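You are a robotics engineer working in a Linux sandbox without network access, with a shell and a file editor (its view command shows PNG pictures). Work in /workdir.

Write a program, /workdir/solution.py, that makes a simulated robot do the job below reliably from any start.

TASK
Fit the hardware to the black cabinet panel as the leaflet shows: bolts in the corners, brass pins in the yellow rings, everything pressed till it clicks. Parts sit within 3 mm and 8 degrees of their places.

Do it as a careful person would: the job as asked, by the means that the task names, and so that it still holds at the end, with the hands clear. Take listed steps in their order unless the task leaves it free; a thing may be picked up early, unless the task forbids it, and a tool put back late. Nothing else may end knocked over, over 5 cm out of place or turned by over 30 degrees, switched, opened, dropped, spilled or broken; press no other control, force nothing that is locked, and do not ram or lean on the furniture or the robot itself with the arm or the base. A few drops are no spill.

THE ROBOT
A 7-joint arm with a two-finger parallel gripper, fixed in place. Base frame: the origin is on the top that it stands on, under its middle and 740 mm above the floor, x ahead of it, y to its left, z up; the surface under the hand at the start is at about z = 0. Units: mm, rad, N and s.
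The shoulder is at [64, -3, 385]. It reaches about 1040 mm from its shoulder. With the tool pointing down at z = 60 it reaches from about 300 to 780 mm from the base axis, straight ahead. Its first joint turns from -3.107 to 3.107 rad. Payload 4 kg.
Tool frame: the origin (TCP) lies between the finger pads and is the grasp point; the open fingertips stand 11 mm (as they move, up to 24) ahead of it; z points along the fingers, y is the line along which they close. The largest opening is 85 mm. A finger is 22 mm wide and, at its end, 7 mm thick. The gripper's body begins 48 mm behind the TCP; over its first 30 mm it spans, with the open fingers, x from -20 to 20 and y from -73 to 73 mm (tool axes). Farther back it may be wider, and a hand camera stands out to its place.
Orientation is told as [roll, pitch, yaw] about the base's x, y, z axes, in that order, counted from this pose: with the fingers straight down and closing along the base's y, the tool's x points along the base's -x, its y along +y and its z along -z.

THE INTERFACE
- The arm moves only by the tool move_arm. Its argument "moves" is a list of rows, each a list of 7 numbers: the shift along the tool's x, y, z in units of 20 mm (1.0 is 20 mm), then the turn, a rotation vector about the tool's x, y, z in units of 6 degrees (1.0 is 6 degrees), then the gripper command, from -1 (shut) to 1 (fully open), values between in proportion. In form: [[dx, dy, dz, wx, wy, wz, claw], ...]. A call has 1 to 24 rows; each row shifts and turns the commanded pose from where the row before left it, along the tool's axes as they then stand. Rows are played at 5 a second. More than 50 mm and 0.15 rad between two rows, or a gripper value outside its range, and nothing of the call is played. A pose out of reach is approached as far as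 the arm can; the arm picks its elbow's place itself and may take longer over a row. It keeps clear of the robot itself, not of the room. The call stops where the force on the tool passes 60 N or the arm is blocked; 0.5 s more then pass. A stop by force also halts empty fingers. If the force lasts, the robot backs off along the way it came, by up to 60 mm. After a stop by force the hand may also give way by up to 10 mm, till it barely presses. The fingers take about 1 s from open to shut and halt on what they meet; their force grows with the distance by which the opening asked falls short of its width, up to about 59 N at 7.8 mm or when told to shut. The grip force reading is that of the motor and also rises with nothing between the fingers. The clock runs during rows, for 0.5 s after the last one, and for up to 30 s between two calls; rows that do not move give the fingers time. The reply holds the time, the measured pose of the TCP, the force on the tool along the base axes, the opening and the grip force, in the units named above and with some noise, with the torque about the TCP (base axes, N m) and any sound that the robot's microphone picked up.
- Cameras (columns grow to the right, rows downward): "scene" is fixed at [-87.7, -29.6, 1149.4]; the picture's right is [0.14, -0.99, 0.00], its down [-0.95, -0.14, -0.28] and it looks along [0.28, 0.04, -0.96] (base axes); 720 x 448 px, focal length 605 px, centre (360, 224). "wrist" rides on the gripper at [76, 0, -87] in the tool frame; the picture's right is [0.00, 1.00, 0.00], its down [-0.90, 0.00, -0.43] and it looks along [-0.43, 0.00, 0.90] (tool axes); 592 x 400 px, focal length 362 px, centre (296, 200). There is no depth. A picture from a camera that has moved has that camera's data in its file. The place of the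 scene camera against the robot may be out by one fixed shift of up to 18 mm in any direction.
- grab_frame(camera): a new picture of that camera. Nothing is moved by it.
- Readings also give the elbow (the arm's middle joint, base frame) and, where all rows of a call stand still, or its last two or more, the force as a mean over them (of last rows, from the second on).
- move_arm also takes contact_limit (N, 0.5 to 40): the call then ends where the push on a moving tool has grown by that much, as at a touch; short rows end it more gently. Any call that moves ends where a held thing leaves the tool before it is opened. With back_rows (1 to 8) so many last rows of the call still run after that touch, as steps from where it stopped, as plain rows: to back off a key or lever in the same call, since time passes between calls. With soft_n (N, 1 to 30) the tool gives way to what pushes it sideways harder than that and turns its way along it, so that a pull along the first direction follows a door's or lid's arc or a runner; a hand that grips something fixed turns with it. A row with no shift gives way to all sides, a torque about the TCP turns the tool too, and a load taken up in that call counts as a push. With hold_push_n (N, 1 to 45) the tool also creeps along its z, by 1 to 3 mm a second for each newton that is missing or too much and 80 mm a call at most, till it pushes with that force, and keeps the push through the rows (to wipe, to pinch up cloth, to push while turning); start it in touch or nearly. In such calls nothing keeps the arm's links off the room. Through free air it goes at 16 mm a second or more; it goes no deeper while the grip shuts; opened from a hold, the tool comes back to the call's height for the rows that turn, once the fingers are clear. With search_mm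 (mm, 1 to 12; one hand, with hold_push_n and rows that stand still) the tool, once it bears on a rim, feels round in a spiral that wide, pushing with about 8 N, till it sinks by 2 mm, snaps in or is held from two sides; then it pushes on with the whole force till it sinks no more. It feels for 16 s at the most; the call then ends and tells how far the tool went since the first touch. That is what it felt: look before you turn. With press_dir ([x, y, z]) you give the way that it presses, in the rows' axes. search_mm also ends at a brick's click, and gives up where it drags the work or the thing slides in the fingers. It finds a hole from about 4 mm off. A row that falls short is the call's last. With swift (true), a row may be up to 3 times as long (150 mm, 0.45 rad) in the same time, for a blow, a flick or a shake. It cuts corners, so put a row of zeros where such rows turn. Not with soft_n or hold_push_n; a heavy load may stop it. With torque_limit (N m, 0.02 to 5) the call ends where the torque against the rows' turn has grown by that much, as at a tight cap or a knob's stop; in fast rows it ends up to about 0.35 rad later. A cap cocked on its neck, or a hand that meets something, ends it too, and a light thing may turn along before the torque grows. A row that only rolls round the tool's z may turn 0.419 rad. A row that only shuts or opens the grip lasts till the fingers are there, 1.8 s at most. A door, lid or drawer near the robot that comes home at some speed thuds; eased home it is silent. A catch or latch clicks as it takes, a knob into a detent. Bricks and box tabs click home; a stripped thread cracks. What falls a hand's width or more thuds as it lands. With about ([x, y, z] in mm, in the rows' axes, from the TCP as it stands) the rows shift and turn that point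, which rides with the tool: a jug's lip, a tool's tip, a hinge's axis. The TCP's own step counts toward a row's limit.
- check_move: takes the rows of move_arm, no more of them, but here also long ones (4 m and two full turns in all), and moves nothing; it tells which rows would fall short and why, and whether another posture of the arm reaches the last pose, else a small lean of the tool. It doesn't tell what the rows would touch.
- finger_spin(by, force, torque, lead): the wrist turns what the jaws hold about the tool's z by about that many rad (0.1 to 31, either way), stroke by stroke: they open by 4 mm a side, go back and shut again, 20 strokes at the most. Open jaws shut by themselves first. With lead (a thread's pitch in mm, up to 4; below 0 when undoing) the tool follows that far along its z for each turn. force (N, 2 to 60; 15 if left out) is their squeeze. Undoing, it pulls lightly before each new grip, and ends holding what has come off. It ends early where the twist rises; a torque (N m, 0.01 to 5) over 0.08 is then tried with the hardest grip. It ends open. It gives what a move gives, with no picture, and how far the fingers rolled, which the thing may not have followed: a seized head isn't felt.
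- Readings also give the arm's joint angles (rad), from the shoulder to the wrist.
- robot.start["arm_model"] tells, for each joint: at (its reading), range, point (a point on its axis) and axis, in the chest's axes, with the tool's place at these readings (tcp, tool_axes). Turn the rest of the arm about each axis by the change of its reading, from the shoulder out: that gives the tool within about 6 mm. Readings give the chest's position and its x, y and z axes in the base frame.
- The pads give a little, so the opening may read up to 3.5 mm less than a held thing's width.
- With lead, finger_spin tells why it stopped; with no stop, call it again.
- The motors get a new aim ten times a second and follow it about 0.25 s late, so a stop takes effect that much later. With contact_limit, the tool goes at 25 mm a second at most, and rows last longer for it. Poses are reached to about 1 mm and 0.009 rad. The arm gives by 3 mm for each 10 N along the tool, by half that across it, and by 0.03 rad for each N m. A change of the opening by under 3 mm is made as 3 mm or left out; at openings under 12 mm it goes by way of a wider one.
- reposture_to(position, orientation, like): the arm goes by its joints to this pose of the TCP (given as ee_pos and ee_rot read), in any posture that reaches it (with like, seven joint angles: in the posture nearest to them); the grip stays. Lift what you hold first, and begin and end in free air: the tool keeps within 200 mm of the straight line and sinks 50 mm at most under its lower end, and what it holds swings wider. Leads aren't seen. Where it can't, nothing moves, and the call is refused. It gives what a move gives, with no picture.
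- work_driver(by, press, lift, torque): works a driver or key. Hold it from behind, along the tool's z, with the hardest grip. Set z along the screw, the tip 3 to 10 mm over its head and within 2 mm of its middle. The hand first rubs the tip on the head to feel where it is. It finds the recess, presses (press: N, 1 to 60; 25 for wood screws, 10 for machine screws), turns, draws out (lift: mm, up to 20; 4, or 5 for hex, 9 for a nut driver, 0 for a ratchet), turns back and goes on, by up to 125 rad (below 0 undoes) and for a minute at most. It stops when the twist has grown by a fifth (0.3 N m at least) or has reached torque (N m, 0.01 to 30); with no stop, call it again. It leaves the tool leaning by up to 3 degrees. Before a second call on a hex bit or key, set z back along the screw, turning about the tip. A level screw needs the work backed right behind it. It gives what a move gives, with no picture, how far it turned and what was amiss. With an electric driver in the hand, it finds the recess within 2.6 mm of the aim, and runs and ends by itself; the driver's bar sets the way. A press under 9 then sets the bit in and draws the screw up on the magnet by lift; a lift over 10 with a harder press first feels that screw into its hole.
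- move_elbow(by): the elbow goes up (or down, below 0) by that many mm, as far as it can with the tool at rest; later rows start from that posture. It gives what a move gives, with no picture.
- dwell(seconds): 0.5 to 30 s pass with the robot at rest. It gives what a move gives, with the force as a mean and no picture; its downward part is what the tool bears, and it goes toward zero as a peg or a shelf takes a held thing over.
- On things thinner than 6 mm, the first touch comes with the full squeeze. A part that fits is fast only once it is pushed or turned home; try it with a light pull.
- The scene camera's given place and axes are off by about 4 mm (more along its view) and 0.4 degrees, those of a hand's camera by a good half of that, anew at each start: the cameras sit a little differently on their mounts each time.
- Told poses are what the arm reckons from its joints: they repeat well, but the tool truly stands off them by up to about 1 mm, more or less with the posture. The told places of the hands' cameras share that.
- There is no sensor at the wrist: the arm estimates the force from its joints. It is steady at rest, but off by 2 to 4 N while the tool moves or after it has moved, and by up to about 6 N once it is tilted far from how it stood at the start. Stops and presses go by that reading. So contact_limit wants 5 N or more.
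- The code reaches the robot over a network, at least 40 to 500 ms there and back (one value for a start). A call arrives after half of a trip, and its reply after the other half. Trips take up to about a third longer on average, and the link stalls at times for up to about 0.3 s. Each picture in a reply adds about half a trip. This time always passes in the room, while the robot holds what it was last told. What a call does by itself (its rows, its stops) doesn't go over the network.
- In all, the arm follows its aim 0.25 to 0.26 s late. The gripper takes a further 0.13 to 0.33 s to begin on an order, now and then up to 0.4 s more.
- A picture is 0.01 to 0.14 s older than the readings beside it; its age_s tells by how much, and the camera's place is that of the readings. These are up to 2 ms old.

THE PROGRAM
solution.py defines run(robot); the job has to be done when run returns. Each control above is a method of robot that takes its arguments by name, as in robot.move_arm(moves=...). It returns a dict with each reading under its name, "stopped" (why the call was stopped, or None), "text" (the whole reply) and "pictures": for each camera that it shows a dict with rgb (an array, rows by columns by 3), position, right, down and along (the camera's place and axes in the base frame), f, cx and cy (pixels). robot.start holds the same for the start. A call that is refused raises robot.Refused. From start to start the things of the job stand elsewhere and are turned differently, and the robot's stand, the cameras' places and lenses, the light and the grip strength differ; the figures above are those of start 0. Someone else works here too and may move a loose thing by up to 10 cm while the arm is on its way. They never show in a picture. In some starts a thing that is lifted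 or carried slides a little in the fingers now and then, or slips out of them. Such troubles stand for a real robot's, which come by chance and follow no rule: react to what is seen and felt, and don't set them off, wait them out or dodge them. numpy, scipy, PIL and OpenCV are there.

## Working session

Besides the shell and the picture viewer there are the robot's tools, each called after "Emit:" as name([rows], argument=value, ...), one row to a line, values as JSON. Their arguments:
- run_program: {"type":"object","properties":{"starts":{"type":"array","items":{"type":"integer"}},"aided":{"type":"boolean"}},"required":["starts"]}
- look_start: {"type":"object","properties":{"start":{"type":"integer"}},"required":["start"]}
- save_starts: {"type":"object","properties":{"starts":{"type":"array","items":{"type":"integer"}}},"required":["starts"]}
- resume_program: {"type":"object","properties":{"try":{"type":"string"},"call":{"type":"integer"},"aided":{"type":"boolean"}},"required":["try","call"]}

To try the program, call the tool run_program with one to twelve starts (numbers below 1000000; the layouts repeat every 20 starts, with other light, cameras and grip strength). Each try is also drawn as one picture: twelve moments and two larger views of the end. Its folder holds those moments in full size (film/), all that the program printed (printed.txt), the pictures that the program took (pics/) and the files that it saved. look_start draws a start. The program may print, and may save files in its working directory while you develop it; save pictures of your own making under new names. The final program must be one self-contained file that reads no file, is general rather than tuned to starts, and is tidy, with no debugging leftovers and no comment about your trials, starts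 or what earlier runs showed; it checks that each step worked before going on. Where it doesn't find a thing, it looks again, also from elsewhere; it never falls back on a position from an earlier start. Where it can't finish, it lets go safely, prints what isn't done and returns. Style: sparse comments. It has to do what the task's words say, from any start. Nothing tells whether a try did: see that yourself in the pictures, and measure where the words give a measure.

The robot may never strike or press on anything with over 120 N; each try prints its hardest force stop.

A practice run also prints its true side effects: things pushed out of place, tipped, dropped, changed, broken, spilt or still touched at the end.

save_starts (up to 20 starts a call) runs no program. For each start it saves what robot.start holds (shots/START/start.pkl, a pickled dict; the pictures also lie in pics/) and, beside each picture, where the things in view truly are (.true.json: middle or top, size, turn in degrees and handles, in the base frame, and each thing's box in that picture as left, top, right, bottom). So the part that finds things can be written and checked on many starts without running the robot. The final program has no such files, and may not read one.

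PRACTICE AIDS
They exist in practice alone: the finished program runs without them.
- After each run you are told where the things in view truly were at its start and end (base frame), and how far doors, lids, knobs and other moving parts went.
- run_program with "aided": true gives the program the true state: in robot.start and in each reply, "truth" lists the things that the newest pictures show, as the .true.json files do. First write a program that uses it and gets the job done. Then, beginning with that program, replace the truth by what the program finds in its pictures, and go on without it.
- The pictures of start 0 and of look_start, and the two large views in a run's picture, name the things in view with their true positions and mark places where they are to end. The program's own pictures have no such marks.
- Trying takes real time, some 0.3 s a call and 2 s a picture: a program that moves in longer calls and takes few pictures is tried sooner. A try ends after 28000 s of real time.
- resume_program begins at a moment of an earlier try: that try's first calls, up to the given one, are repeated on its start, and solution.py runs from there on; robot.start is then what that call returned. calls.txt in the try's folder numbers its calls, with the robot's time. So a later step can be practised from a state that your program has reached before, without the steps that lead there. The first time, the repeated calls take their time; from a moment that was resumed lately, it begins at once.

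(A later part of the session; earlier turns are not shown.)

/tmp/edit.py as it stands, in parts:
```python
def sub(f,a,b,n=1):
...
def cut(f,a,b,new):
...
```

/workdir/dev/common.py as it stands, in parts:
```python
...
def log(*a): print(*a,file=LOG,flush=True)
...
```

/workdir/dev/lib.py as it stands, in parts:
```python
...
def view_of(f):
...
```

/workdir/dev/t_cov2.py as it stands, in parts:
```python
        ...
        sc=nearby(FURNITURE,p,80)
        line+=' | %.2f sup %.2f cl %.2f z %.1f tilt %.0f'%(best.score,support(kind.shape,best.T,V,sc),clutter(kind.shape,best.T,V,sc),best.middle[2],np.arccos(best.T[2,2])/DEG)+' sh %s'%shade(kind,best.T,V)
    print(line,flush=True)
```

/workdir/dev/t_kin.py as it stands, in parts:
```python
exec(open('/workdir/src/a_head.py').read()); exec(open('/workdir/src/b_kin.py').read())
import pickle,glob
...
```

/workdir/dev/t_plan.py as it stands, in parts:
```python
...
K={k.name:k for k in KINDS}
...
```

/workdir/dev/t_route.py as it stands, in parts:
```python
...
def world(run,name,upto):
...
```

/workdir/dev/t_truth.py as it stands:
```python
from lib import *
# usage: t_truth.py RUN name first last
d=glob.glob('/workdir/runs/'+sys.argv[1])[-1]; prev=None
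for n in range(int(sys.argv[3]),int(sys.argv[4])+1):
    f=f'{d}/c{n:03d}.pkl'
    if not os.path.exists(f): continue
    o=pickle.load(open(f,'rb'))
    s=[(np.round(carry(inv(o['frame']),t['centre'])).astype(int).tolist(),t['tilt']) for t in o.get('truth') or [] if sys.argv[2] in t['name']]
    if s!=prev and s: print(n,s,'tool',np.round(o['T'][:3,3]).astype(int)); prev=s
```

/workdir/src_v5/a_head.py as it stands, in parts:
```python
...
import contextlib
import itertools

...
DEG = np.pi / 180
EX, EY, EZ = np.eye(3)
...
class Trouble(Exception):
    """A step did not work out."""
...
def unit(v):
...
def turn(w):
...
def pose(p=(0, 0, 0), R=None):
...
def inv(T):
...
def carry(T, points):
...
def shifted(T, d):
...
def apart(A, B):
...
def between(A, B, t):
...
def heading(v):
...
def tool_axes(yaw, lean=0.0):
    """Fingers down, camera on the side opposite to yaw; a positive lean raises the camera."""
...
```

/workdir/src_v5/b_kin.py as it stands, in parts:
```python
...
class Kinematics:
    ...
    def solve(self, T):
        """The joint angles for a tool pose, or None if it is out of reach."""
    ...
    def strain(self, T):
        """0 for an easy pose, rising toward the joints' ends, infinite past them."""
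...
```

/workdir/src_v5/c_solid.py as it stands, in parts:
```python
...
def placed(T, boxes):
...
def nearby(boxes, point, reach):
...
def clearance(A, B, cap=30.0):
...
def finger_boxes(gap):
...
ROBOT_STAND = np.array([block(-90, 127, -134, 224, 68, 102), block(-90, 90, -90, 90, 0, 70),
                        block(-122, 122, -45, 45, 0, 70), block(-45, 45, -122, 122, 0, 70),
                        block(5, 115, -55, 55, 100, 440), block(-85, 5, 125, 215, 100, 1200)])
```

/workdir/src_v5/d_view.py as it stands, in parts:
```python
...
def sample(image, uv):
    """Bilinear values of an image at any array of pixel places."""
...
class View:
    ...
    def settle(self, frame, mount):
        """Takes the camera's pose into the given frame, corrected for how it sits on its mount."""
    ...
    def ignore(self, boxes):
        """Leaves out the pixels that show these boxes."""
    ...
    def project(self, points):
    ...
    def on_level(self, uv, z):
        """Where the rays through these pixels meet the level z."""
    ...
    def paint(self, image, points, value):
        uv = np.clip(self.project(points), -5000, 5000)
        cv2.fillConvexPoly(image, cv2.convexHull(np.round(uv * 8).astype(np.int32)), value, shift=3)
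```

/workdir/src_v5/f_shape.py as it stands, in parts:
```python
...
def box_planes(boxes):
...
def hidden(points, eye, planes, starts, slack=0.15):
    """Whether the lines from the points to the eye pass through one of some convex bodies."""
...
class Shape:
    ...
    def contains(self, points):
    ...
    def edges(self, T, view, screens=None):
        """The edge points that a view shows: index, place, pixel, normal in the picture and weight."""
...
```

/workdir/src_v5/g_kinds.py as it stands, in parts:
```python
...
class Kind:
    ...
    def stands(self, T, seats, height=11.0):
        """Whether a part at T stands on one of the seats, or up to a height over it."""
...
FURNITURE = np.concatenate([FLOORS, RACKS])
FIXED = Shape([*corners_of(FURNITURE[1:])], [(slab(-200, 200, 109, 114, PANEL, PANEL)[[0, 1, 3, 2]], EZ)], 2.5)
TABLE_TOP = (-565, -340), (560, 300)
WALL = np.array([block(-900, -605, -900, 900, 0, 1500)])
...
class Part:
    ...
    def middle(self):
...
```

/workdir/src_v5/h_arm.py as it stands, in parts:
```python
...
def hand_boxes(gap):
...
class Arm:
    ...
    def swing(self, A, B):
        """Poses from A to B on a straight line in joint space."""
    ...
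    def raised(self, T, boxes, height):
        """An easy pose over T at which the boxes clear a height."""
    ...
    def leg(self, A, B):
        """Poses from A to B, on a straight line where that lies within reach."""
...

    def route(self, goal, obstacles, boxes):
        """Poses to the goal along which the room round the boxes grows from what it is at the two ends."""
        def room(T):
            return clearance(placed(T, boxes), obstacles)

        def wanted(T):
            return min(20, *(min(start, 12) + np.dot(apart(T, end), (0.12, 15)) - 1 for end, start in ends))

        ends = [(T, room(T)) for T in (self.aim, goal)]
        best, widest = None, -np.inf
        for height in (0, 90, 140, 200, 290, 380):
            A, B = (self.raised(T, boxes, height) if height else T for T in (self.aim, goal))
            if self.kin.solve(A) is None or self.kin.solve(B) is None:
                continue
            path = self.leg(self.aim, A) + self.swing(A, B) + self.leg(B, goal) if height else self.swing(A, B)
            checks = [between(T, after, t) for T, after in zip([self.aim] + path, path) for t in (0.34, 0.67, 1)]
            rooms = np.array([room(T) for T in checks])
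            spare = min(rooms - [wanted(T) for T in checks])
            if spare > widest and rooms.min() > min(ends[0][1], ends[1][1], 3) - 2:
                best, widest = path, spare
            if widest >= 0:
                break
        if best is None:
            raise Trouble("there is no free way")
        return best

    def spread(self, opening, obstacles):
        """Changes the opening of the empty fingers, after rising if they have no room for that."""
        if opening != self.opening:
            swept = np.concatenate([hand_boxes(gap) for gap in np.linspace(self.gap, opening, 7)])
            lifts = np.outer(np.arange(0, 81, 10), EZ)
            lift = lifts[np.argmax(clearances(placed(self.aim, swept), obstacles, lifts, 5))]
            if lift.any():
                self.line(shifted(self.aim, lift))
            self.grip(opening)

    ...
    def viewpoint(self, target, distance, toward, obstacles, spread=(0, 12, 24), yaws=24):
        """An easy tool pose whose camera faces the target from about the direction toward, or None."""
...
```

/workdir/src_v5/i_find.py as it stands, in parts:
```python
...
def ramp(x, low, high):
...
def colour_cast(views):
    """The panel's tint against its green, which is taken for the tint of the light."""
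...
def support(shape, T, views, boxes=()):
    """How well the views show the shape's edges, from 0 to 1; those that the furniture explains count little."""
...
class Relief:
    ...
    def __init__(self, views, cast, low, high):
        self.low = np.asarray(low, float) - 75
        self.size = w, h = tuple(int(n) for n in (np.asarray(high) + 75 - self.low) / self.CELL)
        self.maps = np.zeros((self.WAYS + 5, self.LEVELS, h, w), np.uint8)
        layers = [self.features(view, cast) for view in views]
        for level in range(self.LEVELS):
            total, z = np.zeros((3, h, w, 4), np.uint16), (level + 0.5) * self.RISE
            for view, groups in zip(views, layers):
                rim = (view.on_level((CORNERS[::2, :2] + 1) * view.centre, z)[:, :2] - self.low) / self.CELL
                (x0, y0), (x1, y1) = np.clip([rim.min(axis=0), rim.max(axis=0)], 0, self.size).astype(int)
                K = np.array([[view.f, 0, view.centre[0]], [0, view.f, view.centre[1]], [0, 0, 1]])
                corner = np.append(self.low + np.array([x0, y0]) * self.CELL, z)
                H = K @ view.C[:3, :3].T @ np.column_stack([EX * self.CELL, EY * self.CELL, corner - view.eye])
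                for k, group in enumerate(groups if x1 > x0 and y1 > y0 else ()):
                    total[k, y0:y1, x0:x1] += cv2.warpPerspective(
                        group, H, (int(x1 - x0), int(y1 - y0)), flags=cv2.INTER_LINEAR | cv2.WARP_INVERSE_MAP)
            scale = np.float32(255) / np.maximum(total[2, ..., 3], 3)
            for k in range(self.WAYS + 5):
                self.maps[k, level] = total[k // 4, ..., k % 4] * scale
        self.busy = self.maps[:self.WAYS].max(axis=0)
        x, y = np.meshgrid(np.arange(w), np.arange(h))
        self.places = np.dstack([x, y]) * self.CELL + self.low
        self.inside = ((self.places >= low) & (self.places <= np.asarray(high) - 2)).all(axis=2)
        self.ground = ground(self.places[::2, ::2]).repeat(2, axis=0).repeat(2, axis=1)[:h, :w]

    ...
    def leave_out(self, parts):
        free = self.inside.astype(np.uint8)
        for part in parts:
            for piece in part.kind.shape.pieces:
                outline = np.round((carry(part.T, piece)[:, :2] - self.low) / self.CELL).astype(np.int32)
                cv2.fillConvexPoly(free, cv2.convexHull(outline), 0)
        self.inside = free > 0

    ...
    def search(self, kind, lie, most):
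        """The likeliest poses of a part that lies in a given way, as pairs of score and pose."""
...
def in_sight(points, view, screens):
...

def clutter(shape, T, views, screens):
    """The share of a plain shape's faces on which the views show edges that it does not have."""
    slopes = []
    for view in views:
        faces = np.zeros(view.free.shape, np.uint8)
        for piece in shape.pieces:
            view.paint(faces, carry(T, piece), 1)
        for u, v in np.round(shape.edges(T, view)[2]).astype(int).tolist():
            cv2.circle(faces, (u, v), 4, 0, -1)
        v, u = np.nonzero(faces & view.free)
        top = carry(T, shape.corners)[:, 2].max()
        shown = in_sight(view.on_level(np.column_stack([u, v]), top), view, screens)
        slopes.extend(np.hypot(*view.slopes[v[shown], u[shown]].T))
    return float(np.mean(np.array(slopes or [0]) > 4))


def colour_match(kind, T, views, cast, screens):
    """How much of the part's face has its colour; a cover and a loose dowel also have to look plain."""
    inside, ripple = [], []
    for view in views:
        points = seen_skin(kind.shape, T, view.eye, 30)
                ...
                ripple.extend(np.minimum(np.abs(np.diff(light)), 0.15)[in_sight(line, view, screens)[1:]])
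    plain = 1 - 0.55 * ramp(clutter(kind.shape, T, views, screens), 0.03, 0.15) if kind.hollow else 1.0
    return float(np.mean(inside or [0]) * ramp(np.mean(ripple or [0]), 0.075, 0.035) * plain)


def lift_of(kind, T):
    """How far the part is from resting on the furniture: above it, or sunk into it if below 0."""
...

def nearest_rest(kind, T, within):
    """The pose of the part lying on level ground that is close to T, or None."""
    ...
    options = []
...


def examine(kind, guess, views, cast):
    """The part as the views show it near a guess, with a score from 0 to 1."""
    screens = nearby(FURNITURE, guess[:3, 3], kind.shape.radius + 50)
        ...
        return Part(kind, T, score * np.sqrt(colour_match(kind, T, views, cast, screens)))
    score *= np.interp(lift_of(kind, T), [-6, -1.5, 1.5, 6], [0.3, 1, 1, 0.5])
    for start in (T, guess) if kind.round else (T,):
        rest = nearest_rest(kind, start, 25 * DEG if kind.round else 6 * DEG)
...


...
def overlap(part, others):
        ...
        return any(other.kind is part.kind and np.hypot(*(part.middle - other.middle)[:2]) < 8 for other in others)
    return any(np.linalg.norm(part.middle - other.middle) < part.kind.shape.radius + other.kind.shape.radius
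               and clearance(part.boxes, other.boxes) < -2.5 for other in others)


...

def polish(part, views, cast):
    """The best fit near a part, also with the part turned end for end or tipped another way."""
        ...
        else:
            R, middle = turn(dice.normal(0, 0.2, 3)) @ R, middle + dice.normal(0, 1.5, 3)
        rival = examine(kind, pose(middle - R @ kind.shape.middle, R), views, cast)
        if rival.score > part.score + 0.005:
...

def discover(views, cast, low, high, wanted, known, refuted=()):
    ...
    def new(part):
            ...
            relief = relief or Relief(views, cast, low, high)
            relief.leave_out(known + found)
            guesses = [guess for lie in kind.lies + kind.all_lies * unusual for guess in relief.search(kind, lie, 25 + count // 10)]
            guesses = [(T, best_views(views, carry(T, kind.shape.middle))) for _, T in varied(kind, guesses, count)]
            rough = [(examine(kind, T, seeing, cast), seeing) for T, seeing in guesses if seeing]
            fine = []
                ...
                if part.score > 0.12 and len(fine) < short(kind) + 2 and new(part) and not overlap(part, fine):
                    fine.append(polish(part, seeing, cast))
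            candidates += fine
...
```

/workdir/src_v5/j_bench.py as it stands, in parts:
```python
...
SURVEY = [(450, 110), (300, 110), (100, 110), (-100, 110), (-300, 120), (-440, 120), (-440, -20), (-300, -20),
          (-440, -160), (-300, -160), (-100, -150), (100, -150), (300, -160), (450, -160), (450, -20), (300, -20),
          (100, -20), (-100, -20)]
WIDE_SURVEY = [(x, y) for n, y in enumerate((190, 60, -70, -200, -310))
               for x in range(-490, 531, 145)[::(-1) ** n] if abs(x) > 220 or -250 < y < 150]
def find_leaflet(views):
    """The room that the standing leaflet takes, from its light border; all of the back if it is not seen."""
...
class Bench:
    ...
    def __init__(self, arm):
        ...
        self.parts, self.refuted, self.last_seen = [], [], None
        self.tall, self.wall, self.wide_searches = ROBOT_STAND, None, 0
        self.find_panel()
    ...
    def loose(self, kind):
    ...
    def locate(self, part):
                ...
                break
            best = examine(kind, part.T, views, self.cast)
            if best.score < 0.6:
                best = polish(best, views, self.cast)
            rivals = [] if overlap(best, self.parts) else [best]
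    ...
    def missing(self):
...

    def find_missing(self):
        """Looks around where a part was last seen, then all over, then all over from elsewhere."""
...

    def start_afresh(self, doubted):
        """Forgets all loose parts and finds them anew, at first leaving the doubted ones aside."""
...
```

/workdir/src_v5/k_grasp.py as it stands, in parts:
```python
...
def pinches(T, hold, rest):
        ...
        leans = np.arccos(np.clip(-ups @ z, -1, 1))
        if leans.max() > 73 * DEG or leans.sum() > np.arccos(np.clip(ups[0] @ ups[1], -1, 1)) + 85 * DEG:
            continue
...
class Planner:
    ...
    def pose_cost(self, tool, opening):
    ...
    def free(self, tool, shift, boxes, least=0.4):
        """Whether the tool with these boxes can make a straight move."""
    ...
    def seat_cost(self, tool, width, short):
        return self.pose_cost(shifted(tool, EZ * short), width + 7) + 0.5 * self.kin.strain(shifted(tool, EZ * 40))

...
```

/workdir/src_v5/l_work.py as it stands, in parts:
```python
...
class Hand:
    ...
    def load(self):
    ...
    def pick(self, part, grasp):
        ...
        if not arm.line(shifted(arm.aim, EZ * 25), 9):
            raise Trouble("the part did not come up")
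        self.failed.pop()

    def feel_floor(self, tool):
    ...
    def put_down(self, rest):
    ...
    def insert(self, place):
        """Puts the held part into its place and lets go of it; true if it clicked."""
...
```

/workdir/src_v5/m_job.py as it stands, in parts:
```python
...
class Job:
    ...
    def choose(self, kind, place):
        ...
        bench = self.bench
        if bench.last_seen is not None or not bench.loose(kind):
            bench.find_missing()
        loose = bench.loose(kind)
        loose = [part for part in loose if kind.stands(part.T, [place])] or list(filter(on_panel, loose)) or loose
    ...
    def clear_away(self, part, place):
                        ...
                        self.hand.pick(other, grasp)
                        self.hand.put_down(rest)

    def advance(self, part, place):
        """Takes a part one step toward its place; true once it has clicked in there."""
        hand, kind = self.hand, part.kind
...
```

View /tmp/a.png

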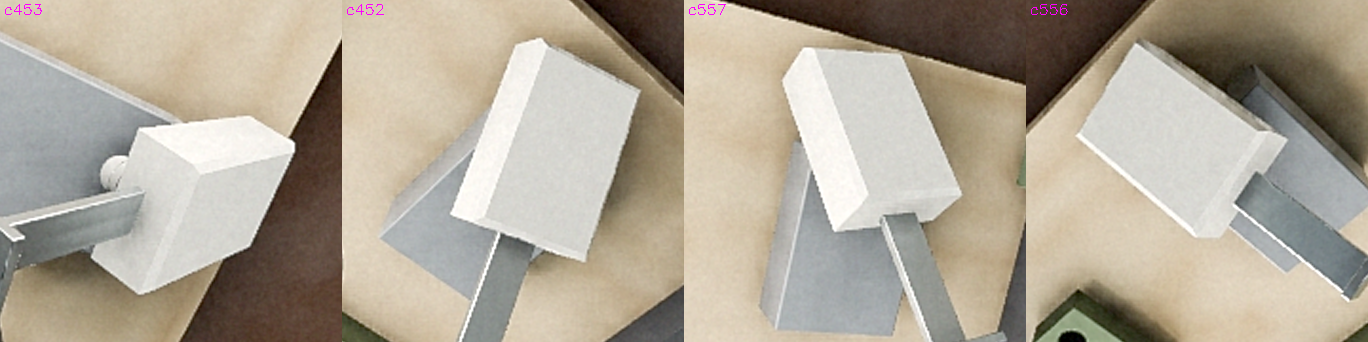

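```bash
cd /workdir; python dev/t_v.py 026_start308 -396 -85 39 70 2.0 5 2 57 59; cp /tmp/a.png /tmp/a1.png; python dev/t_v.py 026_start309 -350 -85 39 70 2.0 5 2 136 138; cp /tmp/a.png /tmp/a2.png; python dev/t_v.py 026_start312 -394 -85 39 70 2.0 5 2 89 91; cp /tmp/a.png /tmp/a3.png;  python dev/t_v.py 026_start312 277 -327 4 70 2.0 5 2 55 61; cp /tmp/a.png /tmp/a4.png; python dev/t_v.py 026_start312 -5 -166 20 70 2.0 5 2 35 37; cp /tmp/a.png /tmp/a5.png; python dev/t_v.py 026_start319 55 -165 20 70 2.0 5 2 95 97; cp /tmp/a.png /tmp/a6.png; cat > dev/cat.py <<'E'
import sys
from PIL import Image
cols=int(sys.argv[1]); I=[Image.open(f'/tmp/a{i}.png') for i in sys.argv[2:]]
I=[i.crop(i.getbbox()) for i in I]; w,h=max(i.width for i in I),max(i.height for i in I)
W=Image.new('RGB',(w*cols,h*-(-len(I)//cols)))
for k,i in enumerate(I): W.paste(i,(k%cols*w,k//cols*h))
W.save('/tmp/a.png')
E
python dev/cat.py 2 1 2 3 4 5 6; python dev/t_where.py 026_start312 dowel 6 70; head -12 runs/026_start312/log.txt | cut -c1-200
```

```text
connecting bolt [-395.19  -86.06   39.01] 0 -0.06651926471933223
brass shelf pin [-420.21 -103.03   20.01] 95 180.93348073528068
connecting bolt [-349.84  -85.46   39.14] 0 0.05739105749202622
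connecting bolt [-394.94  -84.92   38.81] 0 0.10024644802784621
c006 [-428. -157.   19.] 90 97
c006 [-255.   16.   19.] 90 8
c006 [-101. -148.   19.] 90 66
c031 [117. -16.  48.] 0 43
===== dowel [-189.0  -40.0] 32.3 cpu 5
found []
locate dowel [-101.2 -149.5   18.9] 0.49 -> True [-102.0 -148.9   18.9] 0.53 tilt 90 views 24 25
locate pin [-403.7   60.3   19.8] 0.46 -> True [-403.4   59.4   19.8] 0.77 tilt 95 views 26 27
missing []
plan dowel [-394.3 -145.1   30.1] 2.3 inf
plan dowel [-254.4   16.1   20.6] 5.7 6.4
plan dowel [-427.3 -156.7   18.8] inf 6.5
plan dowel [-102.0 -148.9   18.9] inf 7.9
locate dowel [-394.3 -145.1   30.1] 0.75 -> True [-393.8 -145.5   31.9] 0.68 tilt 2 views 28 29
plan dowel [-393.8 -145.5   31.9] 2.1 inf
pick dowel w 8/17 lean -8 cost 1.9 seen 0.79 of 0.68 moved [-1.0  0.5 -0.1] 0.1 deg c030
```

View /tmp/a.png

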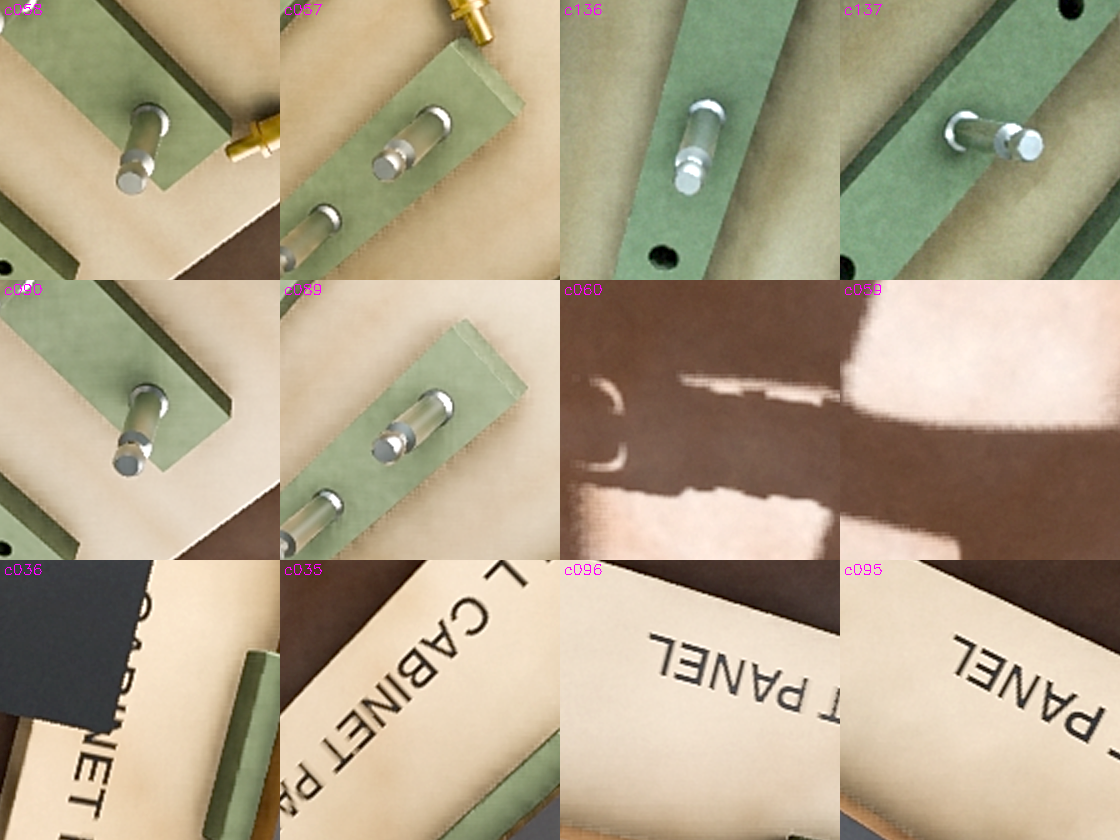

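```bash
cd /workdir; cat src/f_shape.py | sed -n 1,110p; cd dev; cat > t_home.py <<'E'
from t_route import *
for run,ns,home in (('308',(57,58),0),('309',(136,137),1),('312',(89,90),0),('309',(136,137),0),('309',(136,137),2)):
    d=f'/workdir/runs/026_start{run}'; cast=colour_cast([view_of(f'{d}/c{n:03d}.pkl') for n in range(1,6)])
    V=[view_of(f'{d}/c{n:03d}.pkl') for n in ns]; k=K['bolt']; p=examine(k,k.homes[home],V,cast); sc=nearby(FURNITURE,p.middle,80)
    print(run,home,'%.2f sup %.2f col %.2f'%(p.score,support(k.shape,p.T,V,sc),colour_match(k,p.T,V,cast,sc)),p.middle,k.stands(p.T,k.homes))
arm,obs,kind,T,o=world('026_start308','c716',7); arm.q=o['q']; arm.T=arm.aim=o['T']
for az in range(0,360,60):
    toward=turn(EZ*az*DEG)@turn(EY*27*DEG)@EZ; p=np.array([-528,265,18.])
    V=arm.viewpoint(p,200,toward,obs,spread=(0,12,22)); print(az,None if V is None else V[:3,3])
print(obs[len(FURNITURE)+1], carry(arm.frame,p))
E
python t_home.py
```

```text
# ---------------------------------------------------------------- shapes

def slab(x0, x1, y0, y1, z0, z1, bevel=0.0):
    """The corners of a box whose top edges may be bevelled."""
    levels = [(z0, 0), (z1 - bevel, 0), (z1, bevel)] if bevel else [(z0, 0), (z1, 0)]
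    return np.array([(x, y, z) for z, b in levels for x in (x0 + b, x1 - b) for y in (y0 + b, y1 - b)], float)


def turned(x, y, *profile, sides=16):
    """The corners of an upright round body, from pairs of height and radius."""
    angles = (np.arange(sides) + 0.5) * 2 * np.pi / sides
    return np.array([(x + r * np.cos(a), y + r * np.sin(a), z) for z, r in profile for a in angles])


def prism(outline, z0, z1):
    return np.array([(x, y, z) for z in (z0, z1) for x, y in outline], float)


def box_planes(boxes):
    normals = np.concatenate([boxes[:, :3, :3], -boxes[:, :3, :3]], axis=2).transpose(0, 2, 1)
    offsets = -np.einsum("bfi,bi->bf", normals, boxes[:, :3, 3]) - np.tile(boxes[:, 3, :3], 2)
    return np.dstack([normals, offsets]).reshape(-1, 4), np.arange(len(boxes)) * 6


def hidden(points, eye, planes, starts, slack=0.15):
    """Whether the lines from the points to the eye pass through one of some convex bodies."""
    if not len(planes) or not len(points):
        return np.zeros(len(points), bool)
    a = planes[:, :3] @ points.T + planes[:, 3:] + slack
    b = (planes[:, :3] @ eye + planes[:, 3] + slack)[:, None] - a
    t = -a / np.where(np.abs(b) < 1e-9, 1e-9, b)
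    enter = np.maximum.reduceat(np.where(b < -1e-9, t, 0), starts)
    leave = np.minimum.reduceat(np.where(b < -1e-9, 1, t), starts)
    return (np.maximum(enter, 0) < np.minimum(leave, 1)).any(axis=0)


class Shape:
    """A body of convex pieces, with flat marks on it, as points along its edges and on its faces."""

    def __init__(self, pieces, marks=(), spacing=1.6):
        self.pieces = list(pieces)
        self.corners = np.concatenate(self.pieces)
        self.middle = (self.corners.min(axis=0) + self.corners.max(axis=0)) / 2
        self.radius = np.linalg.norm(self.corners - self.middle, axis=1).max()
        self.boxes = np.array([block(*np.column_stack([p.min(axis=0), p.max(axis=0)]).ravel()) for p in self.pieces])
        planes, edges, skin, first = [], [], [], 0
        for points in self.pieces:
            hull = ConvexHull(points)
            planes.append(np.unique(hull.equations.round(5), axis=0))
            for f, (corners, neighbours) in enumerate(zip(hull.simplices, hull.neighbors)):
                n, (a, b, c) = hull.equations[f, :3], points[corners]
                skin += [((u * a + v * b + (1 - u - v) * c), n, np.linalg.norm(np.cross(b - a, c - a)))
                         for u, v in ((0.2, 0.2), (0.6, 0.2), (0.2, 0.6))]
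                for k, g in enumerate(neighbours):
                    if g > f and n @ hull.equations[g, :3] < 0.9999:
                        edges.append((*(first + np.delete(corners, k)), n, hull.equations[g, :3], False))
            first += len(points)
        for outline, normal in marks:
            n = len(outline)
            edges += [(first + k, first + (k + 1) % n, np.array(normal), np.array(normal), True) for k in range(n)]
            first += n
        self.planes, self.starts = np.concatenate(planes), np.cumsum([0] + [len(p) for p in planes[:-1]])
        self.skin, self.skin_normals, self.skin_areas = (np.array(column) for column in zip(*skin))
        nodes = np.concatenate([self.corners] + [outline for outline, _ in marks])
        i, j, one, other, drawn = (np.array(column) for column in zip(*edges))
        length = np.linalg.norm(nodes[j] - nodes[i], axis=1)
        count = np.ceil(length / spacing).astype(int)
        e = np.repeat(np.arange(len(i)), count)
        t = np.concatenate([(np.arange(n) + 0.5) / n for n in count])[:, None]
        points, bend = nodes[i[e]] * (1 - t) + nodes[j[e]] * t, np.sum(one * other, axis=1)[e]
        left, right, over = (self.contains(points + 0.1 * (a * one[e] + b * other[e])) for a, b in ((1, -1), (-1, 1), (1, 1)))
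        seam = (bend < 0.3) & (left != right) & ~over
        e, bend, self.points = e[~seam], bend[~seam], points[~seam]
        self.runs, self.one, self.other = (nodes[j] - nodes[i])[e] / count[e, None], one[e], other[e]
        self.crease = np.where(drawn[e], 0.7, np.where(bend < 0.3, 0.8, np.where(bend < 0.85, 0.3, 0.0)))

    def contains(self, points):
        return (np.maximum.reduceat(self.planes[:, :3] @ points.T + self.planes[:, 3:], self.starts) < 0).any(axis=0)

    def showing(self, eye):
        """The indices and weights of the edge points that show toward an eye in the shape's own frame."""
        ray = eye - self.points
        a, b = np.sum(self.one * ray, axis=1) > 0, np.sum(self.other * ray, axis=1) > 0
        weight = np.where(a != b, 1.0, self.crease * a)
        k = np.nonzero(weight)[0]
        k = k[~hidden(self.points[k], eye, self.planes, self.starts)]
        return k, weight[k]

    def edges(self, T, view, screens=None):
        """The edge points that a view shows: index, place, pixel, normal in the picture and weight."""
        k, weight = self.showing(carry(inv(T), view.eye))
        p = carry(T, self.points[k])
        if screens is not None:
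            keep = ~hidden(p, view.eye, *screens, slack=0.7)
            k, p, weight = k[keep], p[keep], weight[keep]
        uv = view.project(p)
        run = view.project(p + self.runs[k] @ T[:3, :3].T) - uv
        length = np.linalg.norm(run, axis=1) + 1e-9
        keep = view.shows(uv)
        normal = run[:, ::-1] * (-1, 1) / length[:, None]
        return k[keep], p[keep], uv[keep], normal[keep], (weight * length)[keep]


def edge_peaks(view, uv, normal, offsets):
    """How clearly an edge crosses each normal at each offset, from 0 to 1."""
    slopes = sample(view.slopes, uv[:, None] + normal[:, None] * offsets[:, None])
    nx, ny = normal.T[..., None]
    strength = np.sqrt(np.maximum(slopes[..., 0] * (nx ** 2 - ny ** 2) + slopes[..., 1] * 2 * nx * ny, 0))
308 0 0.57 sup 0.67 col 0.72 [-395.83  -85.87   39.18] True
309 1 0.49 sup 0.55 col 0.80 [-351.24  -85.26   39.58] True
312 0 0.55 sup 0.63 col 0.77 [-394.21  -85.23   39.43] True
309 0 0.09 sup 0.22 col 0.17 [-395.4   -84.46   39.68] True
309 2 0.08 sup 0.21 col 0.14 [-305.11  -84.83   39.18] True
0 [-494.15  235.19  100.12]
60 [-504.93  271.63  108.56]
120 [-513.52  278.02  109.64]
180 [-514.78  249.78  109.5 ]
240 [-510.77  228.68  102.63]
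300 [-482.01  218.68   85.21]
[[  1.     0.03   0.02 -16.27]
 [ -0.03   0.89   0.45 281.8 ]
 [  0.    -0.45   0.89 115.02]
 [214.    47.   151.     1.  ]] [595.91 398.22  17.99]
```

```bash
cd /workdir/dev; cat > t_home.py <<'E'
from t_route import *
for run,ns,home in (('308',(57,58),0),('309',(136,137),1),('312',(89,90),0)):
    d=f'/workdir/runs/026_start{run}'; V0=[view_of(f'{d}/c{n:03d}.pkl') for n in range(0,6)]; cast=colour_cast(V0)
    frame=view_of(f'{d}/c{ns[0]:03d}.pkl').o['frame']; mount=view_of(f'{d}/c{ns[0]:03d}.pkl').o['mount']
    tall=np.concatenate([find_leaflet([v.settle(frame,mount) for v in V0]),placed(inv(frame),ROBOT_STAND),WALL])
    V=[view_of(f'{d}/c{n:03d}.pkl').ignore(tall) for n in ns]; k=K['bolt']; p=examine(k,k.homes[home],V,cast)
    q=polish(p,V,cast)
    print(run,'%.2f %.2f'%(p.score,q.score),q.middle,q.T[2,2],[v.free.mean().round(2) for v in V],[hidden(p.middle[None],v.eye,*box_planes(tall)) for v in V])
E
python t_home.py; cd ..; grep -B12 'views 57 58' runs/026_start308/log.txt | grep -v push | cut -c1-170; grep -A6 'views 57 58' runs/026_start308/log.txt | cut -c1-170;  head -8 runs/026_start308/log.txt | cut -c1-200; python dev/t_truth.py 026_start308 'connecting' 50 66 | cut -c1-200
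```

```text
308 0.00 0.00 [-395.   -85.    39.3] 1.0 [np.float64(0.23), np.float64(0.0)] [array([False]), array([False])]
309 0.00 0.00 [-350.   -85.    39.3] 1.0 [np.float64(0.29), np.float64(0.26)] [array([False]), array([False])]
312 0.00 0.00 [-395.   -85.    39.3] 1.0 [np.float64(0.24), np.float64(0.0)] [array([False]), array([False])]
   ! 528.6 [188.7  17.9  73.6] [ 0.0  2.0 29.0] ['heard: snap']
===== bolt [-189.0  -92.0] 529.7 cpu 90
plan bolt [-396.3  -85.6   39.2] 2.0 inf
plan bolt [-306.0  -85.5   38.9] 2.1 inf
plan bolt [-350.9  -85.4   38.9] 2.0 inf
plan bolt [-261.0  -85.5   39.0] 2.1 inf
locate bolt [-396.3  -85.6   39.2] 0.58 -> False [-396.3  -85.6   39.2] 0.58 tilt 1 views 57 58
locate bolt [-396.3  -85.6   39.2] 0.58 -> False [-396.3  -85.6   39.2] 0.58 tilt 1 views 57 58
TROUBLE the part is not where it was
found [('bolt', [-261, 16, 37], 0.34)]
locate bolt [-261.0   16.2   37.3] 0.34 -> False [-261.0   16.2   37.3] 0.34 tilt 12 views 63 64
found [('bolt', [-261, -4, 50], 0.28)]
locate bolt [-261.1   -3.8   49.6] 0.28 -> False [-261.1   -3.8   49.6] 0.28 tilt 168 views 65 66
found [('bolt', [-250, 26, 31], 0.23)]
===== dowel [-189.0  -40.0] 36.9 cpu 5
found [('hinge cover', [381, 92, 31], 0.43)]
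locate pin [-381.6   43.6   25.6] 0.48 -> True [-382.1   43.9   27.7] 0.54 tilt 28 views 24 25
missing []
plan dowel [-306.3 -145.6   29.9] 2.6 inf
plan dowel [-261.1 -145.6   29.8] 2.7 inf
plan dowel [-325.9  127.6   18.8] 7.8 6.5
plan dowel [-430.5  -69.7   18.9] 7.4 6.5
50 [([-395, -86, 39], 0), ([-350, -86, 39], 0), ([-305, -86, 39], 0), ([-260, -86, 39], 0)] tool [203 -31  82]
```

```bash
cd /workdir; cp -r src /tmp/src_v5b; cat > /tmp/e1.py <<'E'
import sys; sys.path.insert(0,'/workdir/dev')
from edit import *
sub('d_view',"""        uv = np.clip(self.project(points), -5000, 5000)
        cv2.fillConvexPoly(image, cv2.convexHull(np.round(uv * 8).astype(np.int32)), value, shift=3)""",
"""        cv2.fillConvexPoly(image, cv2.convexHull(np.round(self.project(points) * 8).astype(np.int32)), value, shift=3)""")
E
cat dev/edit.py; python /tmp/e1.py; cd dev; python t_home.py; grep -A4 "found \[('hanger', \[-528" ../runs/026_start308/log.txt | cut -c1-200; python - <<'E'
from t_route import *
arm,obs,kind,T,o=world('026_start308','c716',7); o=pickle.load(open('/workdir/runs/026_start308/c784.pkl','rb')); arm.q=o['q']; arm.T=arm.aim=o['T']
print(o['T'][:3,3],o['q'])
for az in range(0,360,60):
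    toward=turn(EZ*az*DEG)@turn(EY*27*DEG)@EZ; p=np.array([-528,265,18.])
    V=arm.viewpoint(p,200,toward,obs,spread=(0,12,22))
    try: print(az,V[:3,3],len(arm.route(V,obs,hand_boxes(85))))
    except Trouble as e: print(az,e,arm.kin.solve(V))
E
```

```text
def sub(f,a,b,n=1):
    s=open('/workdir/src/'+f).read(); assert s.count(a)>=1,(f,a); open('/workdir/src/'+f,'w').write(s.replace(a,b) if n==0 else s.replace(a,b,n))
def cut(f,a,b,new):
    s=open('/workdir/src/'+f).read(); i=s.index(a); j=s.index(b,i) if b else len(s); open('/workdir/src/'+f,'w').write(s[:i]+new+s[j:])
308 0.00 0.00 [-395.   -85.    39.3] 1.0 [np.float64(0.23), np.float64(0.0)] [array([False]), array([False])]
309 0.00 0.00 [-350.   -85.    39.3] 1.0 [np.float64(0.29), np.float64(0.26)] [array([False]), array([False])]
312 0.00 0.00 [-395.   -85.    39.3] 1.0 [np.float64(0.24), np.float64(0.0)] [array([False]), array([False])]
found [('hanger', [-528, 265, 18], 0.73)]
missing []
locate hanger [-528.3  265.1   18.1] 0.73 -> False [-528.3  265.1   18.1] 0.73 tilt 90 views 785 784
TROUBLE the part is not where it was
missing ['hanger']
[-488.99 -342.15  133.91] [ 1.93  0.75 -0.23  1.97  0.75  0.85 -2.74]
0 there is no free way [ 0.67  0.96 -0.    1.38  0.14  0.56 -1.83]
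60 there is no free way [ 0.57  1.08 -0.    1.05 -0.12  0.92 -0.76]
120 there is no free way [ 0.52  1.11 -0.    1.   -0.25  0.98  0.14]
180 there is no free way [ 0.62  0.93 -0.    1.48 -0.1   0.41  0.26]
240 there is no free way [ 0.6   0.91 -0.    1.89  0.3  -0.29  0.5 ]
300 there is no free way [ 0.86  1.06 -0.    2.05 -0.5  -0.88 -0.15]Traceback (most recent call last):
  File "/tmp/e1.py", line 3, in <module>
    sub('d_view',"""        uv = np.clip(self.project(points), -5000, 5000)
    ~~~^^^^^^^^^^^^^^^^^^^^^^^^^^^^^^^^^^^^^^^^^^^^^^^^^^^^^^^^^^^^^^^^^^^^
            cv2.fillConvexPoly(image, cv2.convexHull(np.round(uv * 8).astype(np.int32)), value, shift=3)""",
            ^^^^^^^^^^^^^^^^^^^^^^^^^^^^^^^^^^^^^^^^^^^^^^^^^^^^^^^^^^^^^^^^^^^^^^^^^^^^^^^^^^^^^^^^^^^^^^^^
    """        cv2.fillConvexPoly(image, cv2.convexHull(np.round(self.project(points) * 8).astype(np.int32)), value, shift=3)""")
    ^^^^^^^^^^^^^^^^^^^^^^^^^^^^^^^^^^^^^^^^^^^^^^^^^^^^^^^^^^^^^^^^^^^^^^^^^^^^^^^^^^^^^^^^^^^^^^^^^^^^^^^^^^^^^^^^^^^^^^^^^^^^^
  File "/workdir/dev/edit.py", line 2, in sub
    s=open('/workdir/src/'+f).read(); assert s.count(a)>=1,(f,a); open('/workdir/src/'+f,'w').write(s.replace(a,b) if n==0 else s.replace(a,b,n))
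      ~~~~^^^^^^^^^^^^^^^^^^^
FileNotFoundError: [Errno 2] No such file or directory: '/workdir/src/d_view'
```

```bash
cd /workdir; sed -i "s/sub('d_view'/sub('d_view.py'/" /tmp/e1.py; python /tmp/e1.py; cat > /tmp/e2.py <<'E'
import sys; sys.path.insert(0,'/workdir/dev')
from edit import *
cut('h_arm.py','    def route(self','    def spread(self','''    def tucked_in(self, T):
        """An easy pose with the fingers down, high up before the robot and on the side of T."""
        side = np.clip(heading(carry(self.frame, T[:3, 3])), -0.9, 0.9)
        options = [inv(self.frame) @ pose(turn(EZ * side) @ (380, 0, 320), tool_axes(side + yaw))
                   for yaw in np.arange(30, 331, 30) * DEG]
        return min(options, key=lambda V: np.abs(self.kin.solve(V) - self.kin.solve(T)).max())

    def ways(self, goal, boxes):
        """Paths to the goal: direct, over ever greater heights, and at last with the arm tucked in."""
        for tucked, height in itertools.product((False, True), (0, 90, 140, 200, 290, 380)):
            A, B = (self.raised(T, boxes, height) if height else T for T in (self.aim, goal))
            if self.kin.solve(A) is not None and self.kin.solve(B) is not None:
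                stops = [A, self.tucked_in(A), self.tucked_in(B), B] if tucked else [A, B]
                path = [T for pair in zip(stops, stops[1:]) for T in self.swing(*pair)]
                yield self.leg(self.aim, A) + path + self.leg(B, goal) if height else path

    def route(self, goal, obstacles, boxes):
        """Poses to the goal along which the room round the boxes grows from what it is at the two ends."""
        def room(T):
            return clearance(placed(T, boxes), obstacles)

        def wanted(T):
            return min(20, *(min(start, 12) + np.dot(apart(T, end), (0.12, 15)) - 1 for end, start in ends))

        ends = [(T, room(T)) for T in (self.aim, goal)]
        best, widest = None, -np.inf
        for path in self.ways(goal, boxes):
            checks = [between(T, after, t) for T, after in zip([self.aim] + path, path) for t in (0.34, 0.67, 1)]
            rooms = np.array([room(T) for T in checks])
            spare = min(rooms - [wanted(T) for T in checks])
            if spare > widest + 0.5 and rooms.min() > min(ends[0][1], ends[1][1], 3) - 2:
                best, widest = path, spare
            if widest >= 0:
                break
        if best is None:
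            raise Trouble("there is no free way")
        return best

''')
# closed fingers at the seat; lean limit
sub('k_grasp.py','''        return self.pose_cost(shifted(tool, EZ * short), width + 7) + 0.5 * self.kin.strain(shifted(tool, EZ * 40))''',
'''        seated = shifted(tool, EZ * short)
        if clearance(placed(seated, finger_boxes(width)), self.obstacles, 3) < 0.4:
            return np.inf
        return self.pose_cost(seated, width + 7) + 0.5 * self.kin.strain(shifted(tool, EZ * 40))''')
sub('k_grasp.py','leans.max() > 73 * DEG','leans.max() > 70.8 * DEG')
E
python /tmp/e2.py; cd dev; python t_home.py; python t_route.py | grep -v '^[0-9]* \[\|unreach' | cut -c1-60;  python - <<'E'
from t_route import *
arm,obs,kind,T,o=world('026_start308','c716',7); o=pickle.load(open('/workdir/runs/026_start308/c784.pkl','rb')); arm.q=o['q']; arm.T=arm.aim=o['T']
for az in range(0,360,60):
    toward=turn(EZ*az*DEG)@turn(EY*27*DEG)@EZ; p=np.array([-528,265,18.])
    V=arm.viewpoint(p,200,toward,obs,spread=(0,12,22)); t=time.time()
    try: print(az,V[:3,3],len(arm.route(V,obs,hand_boxes(85))),time.time()-t)
    except Trouble as e: print(az,e,arm.kin.solve(V))
E
```

```text
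308 0.57 0.59 [-395.83  -85.88   39.13] 0.9998376891460802 [np.float64(0.81), np.float64(0.84)] [array([False]), array([False])]
309 0.49 0.50 [-351.28  -85.24   39.57] 0.9998620146753505 [np.float64(0.85), np.float64(0.83)] [array([False]), array([False])]
312 0.56 0.57 [-394.18  -85.26   39.46] 0.9999717879326067 [np.float64(0.82), np.float64(0.84)] [array([False]), array([False])]
026_start309 2.4249196962478257 60 [-103.22   50.23   56.72]
33
026_start302 inf -40 [216.1  -15.21  52.44] [ 0.52 -0.38 -0.
51
0 [-510.72  248.34  108.56] 37 0.9060544967651367
60 [-513.33  272.75  110.21] 40 0.969308614730835
120 [-513.52  278.02  109.64] 46 1.1748604774475098
180 [-514.78  249.78  109.5 ] 55 1.0961685180664062
240 [-500.28  225.13   98.13] 59 1.1492137908935547
300 [-502.47  203.13   83.56] 49 1.1714839935302734
```

```bash
cd /workdir; cat > /tmp/e3.py <<'E'
import sys; sys.path.insert(0,'/workdir/dev')
from edit import *
# shading of covers
sub('i_find.py','def colour_match(','''def cover_match(shape, T, view, screens):
    """How much like a cover a view looks: plain from above, with a dark middle from underneath."""
    facing = unit(view.eye - carry(T, shape.middle)) @ T[:3, 2]
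    match = 1 - 0.55 * ramp(clutter(shape, T, view, screens), 0.03, 0.15) * (facing > -0.2)
    if abs(facing) > 0.5:
        half = np.ptp(shape.corners, axis=0) / 2 * (1, 1, np.sign(facing))
        ring = np.array([(x, y, 1) for x in np.linspace(-1, 1, 5) for y in np.linspace(-1, 1, 5) if 1 in (abs(x), abs(y))])
        inner, rim = (np.median(sample(view.soft[..., 1], view.project(carry(T, shape.middle + ring * (half - (w, w, 0))))))
                      for w in (6, 1.6))
        match *= np.interp(inner / (rim + 1), [0.65, 0.85], [0.3, 1] if facing > 0 else [1, 0.3])
    return match


def colour_match(''')
cut('i_find.py','def clutter(','def cover_match','''def clutter(shape, T, view, screens):
    """The share of a plain shape's faces on which a view shows edges that it does not have."""
    faces = np.zeros(view.free.shape, np.uint8)
    for piece in shape.pieces:
        view.paint(faces, carry(T, piece), 1)
    for u, v in np.round(shape.edges(T, view)[2]).astype(int).tolist():
        cv2.circle(faces, (u, v), 4, 0, -1)
    v, u = np.nonzero(faces & view.free)
    shown = in_sight(view.on_level(np.column_stack([u, v]), carry(T, shape.corners)[:, 2].max()), view, screens)
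    return np.sum(np.hypot(*view.slopes[v[shown], u[shown]].T) > 4) / (shown.sum() + 1)


''')
sub('i_find.py','''    plain = 1 - 0.55 * ramp(clutter(kind.shape, T, views, screens), 0.03, 0.15) if kind.hollow else 1.0
''','''    plain = np.mean([cover_match(kind.shape, T, view, screens) for view in views]) if kind.hollow else 1.0
''')
# exact overlap
sub('f_shape.py','''        left, right, over = (self.contains(points + 0.1 * (a * one[e] + b * other[e])) for a, b in ((1, -1), (-1, 1), (1, 1)))
''','''        left, right, over = (self.depths(points + 0.1 * (a * one[e] + b * other[e])) > 0
                             for a, b in ((1, -1), (-1, 1), (1, 1)))
''')
cut('f_shape.py','    def contains(','    def showing','''    def depths(self, points):
        """How deep the points lie in the body; below 0 outside it."""
        return -np.maximum.reduceat(self.planes[:, :3] @ points.T + self.planes[:, 3:], self.starts).min(axis=0)

    @functools.cached_property
    def core(self):
        """Points spread through the inside of the body."""
        points = np.random.default_rng(0).uniform(self.corners.min(axis=0), self.corners.max(axis=0), (3000, 3))
        return points[self.depths(points) > 0.6][:200]

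''')
sub('a_head.py','import itertools','import functools\nimport itertools')
sub('i_find.py','''    return any(np.linalg.norm(part.middle - other.middle) < part.kind.shape.radius + other.kind.shape.radius
               and clearance(part.boxes, other.boxes) < -2.5 for other in others)''',
'''    near = [other for other in others
            if np.linalg.norm(part.middle - other.middle) < part.kind.shape.radius + other.kind.shape.radius]
    return any(np.mean(a.kind.shape.depths(carry(inv(a.T) @ b.T, b.kind.shape.core)) > 0) > 0.04
               for other in near for a, b in ((part, other), (other, part)))''')
# parts as props
sub('i_find.py','''def examine(kind, guess, views, cast):
    """The part as the views show it near a guess, with a score from 0 to 1."""''','''def examine(kind, guess, views, cast, known=()):
    """The part as the views show it near a guess, with a score from 0 to 1; it may rest on the known ones."""''')
sub('i_find.py','''    score *= np.interp(lift_of(kind, T), [-6, -1.5, 1.5, 6], [0.3, 1, 1, 0.5])
''','''    propped = kind.shape.radius > 18 and not kind.round and any(
        not other.kind.round and lies_on(Part(kind, T), other) for other in known)
    score *= np.interp(lift_of(kind, T), [-6, -1.5, 1.5, 6], [0.3, 1, 1, 0.8 if propped else 0.5])
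''')
sub('i_find.py','def nearest_rest(','''def lies_on(part, other):
    """Whether a part is higher up than another and touches it."""
    rise = part.middle - other.middle
    return (rise[2] > 3 and np.linalg.norm(rise) < part.kind.shape.radius + other.kind.shape.radius
            and other.kind.shape.depths(carry(inv(other.T) @ part.T, part.kind.shape.points[::3])).max() > -1.5)


def nearest_rest(''')
sub('i_find.py','def polish(part, views, cast):','def polish(part, views, cast, known):')
sub('i_find.py','rival = examine(kind, pose(middle - R @ kind.shape.middle, R), views, cast)','rival = examine(kind, pose(middle - R @ kind.shape.middle, R), views, cast, known)')
sub('i_find.py','rough = [(examine(kind, T, seeing, cast), seeing)','rough = [(examine(kind, T, seeing, cast, known), seeing)')
sub('i_find.py','fine.append(polish(part, seeing, cast))','fine.append(polish(part, seeing, cast, known))')
sub('j_bench.py','best = examine(kind, part.T, views, self.cast)','best = examine(kind, part.T, views, self.cast, self.parts)')
sub('j_bench.py','best = polish(best, views, self.cast)','best = polish(best, views, self.cast, self.parts)')
sub('i_find.py','''        free = self.inside.astype(np.uint8)
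''','''        free = self.patch.astype(np.uint8)
''')
sub('i_find.py','''        self.inside = ((self.places >= low)''','''        self.inside = self.patch = ((self.places >= low)''')
sub('i_find.py','''            relief.leave_out(known + found)
''','''            relief.leave_out([part for part in known + found if count < 700 or part.kind.round or kind.round or part.kind is kind])
''')
sub('g_kinds.py','TABLE_TOP = (-565, -340)','TABLE_TOP = (-565, -400)')
# searches
sub('j_bench.py','self.tall, self.wall, self.wide_searches = ROBOT_STAND, None, 0','self.tall, self.wall = ROBOT_STAND, None\n        self.lost = self.rounds = 0')
cut('j_bench.py','    def find_missing(','    def start_afresh','''    def find_missing(self, needed=None):
        """Looks for newly missing parts and for one of a needed kind: where it was, all over, and from elsewhere."""
        aside = turn(EZ * 2.4 * self.rounds)[:2, 0] * 35 * (self.rounds > 0)
        plans = [(SURVEY + aside, 260), (WIDE_SURVEY + aside, 230)]
        if self.last_seen is not None:
            around = np.array([(-60, -50), (60, -50), (60, 50), (-60, 50)])
            plans.insert(0, (np.clip(self.last_seen[:2], (-430, -170), (440, 110)) + around, 250))
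        for spots, height in plans:
            if sum(self.missing().values()) > self.lost or (needed and not self.loose(needed)):
                if spots is plans[-1][0]:
                    self.refuted, self.rounds = [], self.rounds + 1
                self.search(spots, height)
                log('missing',[k.name for k in self.missing()])
        self.lost, self.last_seen = sum(self.missing().values()), None

''')
sub('m_job.py','''        if bench.last_seen is not None or not bench.loose(kind):
            bench.find_missing()
''','''        bench.find_missing(kind)
''')
sub('l_work.py','''            raise Trouble("the part did not come up")
        self.failed.pop()
''','''            raise Trouble("the part did not come up")
''')
sub('m_job.py','''            hand.put_down(rest)
            return False
        clicked''','''            hand.put_down(rest)
            hand.failed.pop()
            return False
        clicked''')
E
python /tmp/e3.py; grep -n 'contains\|clutter(' src/*.py; cd dev; sed -i 's/clutter(kind.shape,best.T,V,sc)/clutter(kind.shape,best.T,V[0],sc)/' t_cov2.py; python t_cov2.py | awk '{print $1,$2,$3,$4,$6,"|",$(NF-11),$(NF-12),$(NF-10)}' | head -0;  python t_cov2.py | sed 's/ sup [^|]*/ /g' | paste - - -; cat t_search.py
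```

```text
src/i_find.py:199:def clutter(shape, T, view, screens):
src/i_find.py:214:    match = 1 - 0.55 * ramp(clutter(shape, T, view, screens), 0.03, 0.15) * (facing > -0.2)
302 hinge  522 t0 | 0.69 | 0.22 	302 hinge  529 tNone | 0.81 | 0.26 	302 hinge  534 tNone | 0.65 | 0.21 
302 hinge  545 tNone | 0.87 | 0.27 	302 hanger 562 tNone | 0.75 | 0.20 	302 hanger 569 tNone | 0.79 | 0.22 
308 hinge  484 t0 | 0.68 | 0.20 	308 hinge  491 t0 | 0.57 | 0.19 	308 hinge  496 t180 | 0.29 | 0.77 
308 hinge  503 t180 | 0.28 | 0.65 	309 hinge  572 t0 | 0.65 | 0.21 	309 hinge  643 t180 | 0.30 | 0.76 
309 hinge  652 t0 | 0.85 | 0.25 	309 hanger 671 t0 | 0.70 | 0.20 	309 hanger 684 t0 | 0.76 | 0.20 
309 hinge  752 t0 | 0.65 | 0.20 	309 hinge  765 t180 | 0.21 | 0.52 	309 hinge  771 t180 | 0.26 | 0.71 
309 hinge  780 t0 | 0.63 | 0.19 	312 hinge  563 tNone | 0.65 | 0.20 	312 hinge  570 tNone | 0.76 | 0.24 
312 hinge  575 tNone | 0.68 | 0.19 	312 hinge  582 tNone | 0.32 | 0.75 	312 hinge  589 tNone | 0.30 | 0.78 
312 hinge  597 tNone | 0.33 | 0.80 	312 hinge  604 tNone | 0.30 | 0.77 	312 hinge  611 tNone | 0.31 | 0.79 
312 hinge  618 tNone | 0.32 | 0.78 	314 hinge  366 t0 | 0.69 | 0.22 	314 hinge  441 t0 | 0.76 | 0.25 
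319 hinge  445 t0 | 0.68 | 0.19 	319 hinge  520 t0 | 0.87 | 0.28 	319 hanger 607 t0 | 0.78 | 0.20 
319 hanger 620 t173 | 0.23 | 0.62 	319 hanger 626 t0 | 0.91 | 0.24 	
from data import *
TR=pickle.load(open('/workdir/dev/truth.pkl','rb'))
def load_run(d):
    d=glob.glob('/workdir/runs/01[89]_start'+d)[0]
    V,_,P=survey(d); V0=[view_of(f) for f in sorted(glob.glob(d+'/c[0-9]*.pkl'))]
    V0=[v.settle(P,V[0].o['mount']) for v in V0]; cast=colour_cast(V0); leaf=find_leaflet(V0)
    return d,[v.ignore(leaf).ignore(placed(inv(P),ROBOT_STAND)) for v in V],TR[d],cast,P,leaf
if __name__=='__main__':
  for d in sys.argv[1:]:
    d,V,T,cast,P,leaf=load_run(d); t=time.time(); line=d[-3:]
    F=discover(V,cast,(-560,-280),(540,230),{k:len(k.homes) for k in KINDS},[])
    if 'SRC' not in os.environ: pickle.dump([(p.kind.name,p.T,p.score) for p in F]+[('P',P,0),('leaf',leaf,0)],open(d+'/found.pk','wb'))
    for kind in KINDS:
        tr=[x for x in T if x[0]==kind.name]; out=[]; G=[p for p in F if p.kind is kind]
        for x in tr:
            r=[p for p in G if np.linalg.norm((p.middle-x[1])[:2])<7]
            if r:
                p=r[0]; G.remove(p); e=np.linalg.norm(p.middle-x[1]); ti=np.arccos(p.T[2,2])/DEG; dt=min(abs(ti-x[3]),abs(180-ti-x[3]) if kind.name=='dowel' else 99)
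                if (p.score<0.5 and x[3]>0) or e>3.3 or dt>5: out.append('%.2f'%p.score+(' e%.1f'%e if e>3.3 else '')+(' t%.0f/%d'%(ti,x[3]) if dt>5 or x[3] else '')+',')
            else: out.append('MISS%s'%x[1].round())
        out+=['F%.2f%s'%(p.score,p.middle.round()) for p in G]
        if out: line+=' | '+kind.name+' '+' '.join(out)
    print(line,'%.0fs'%(time.time()-t),flush=True)
```

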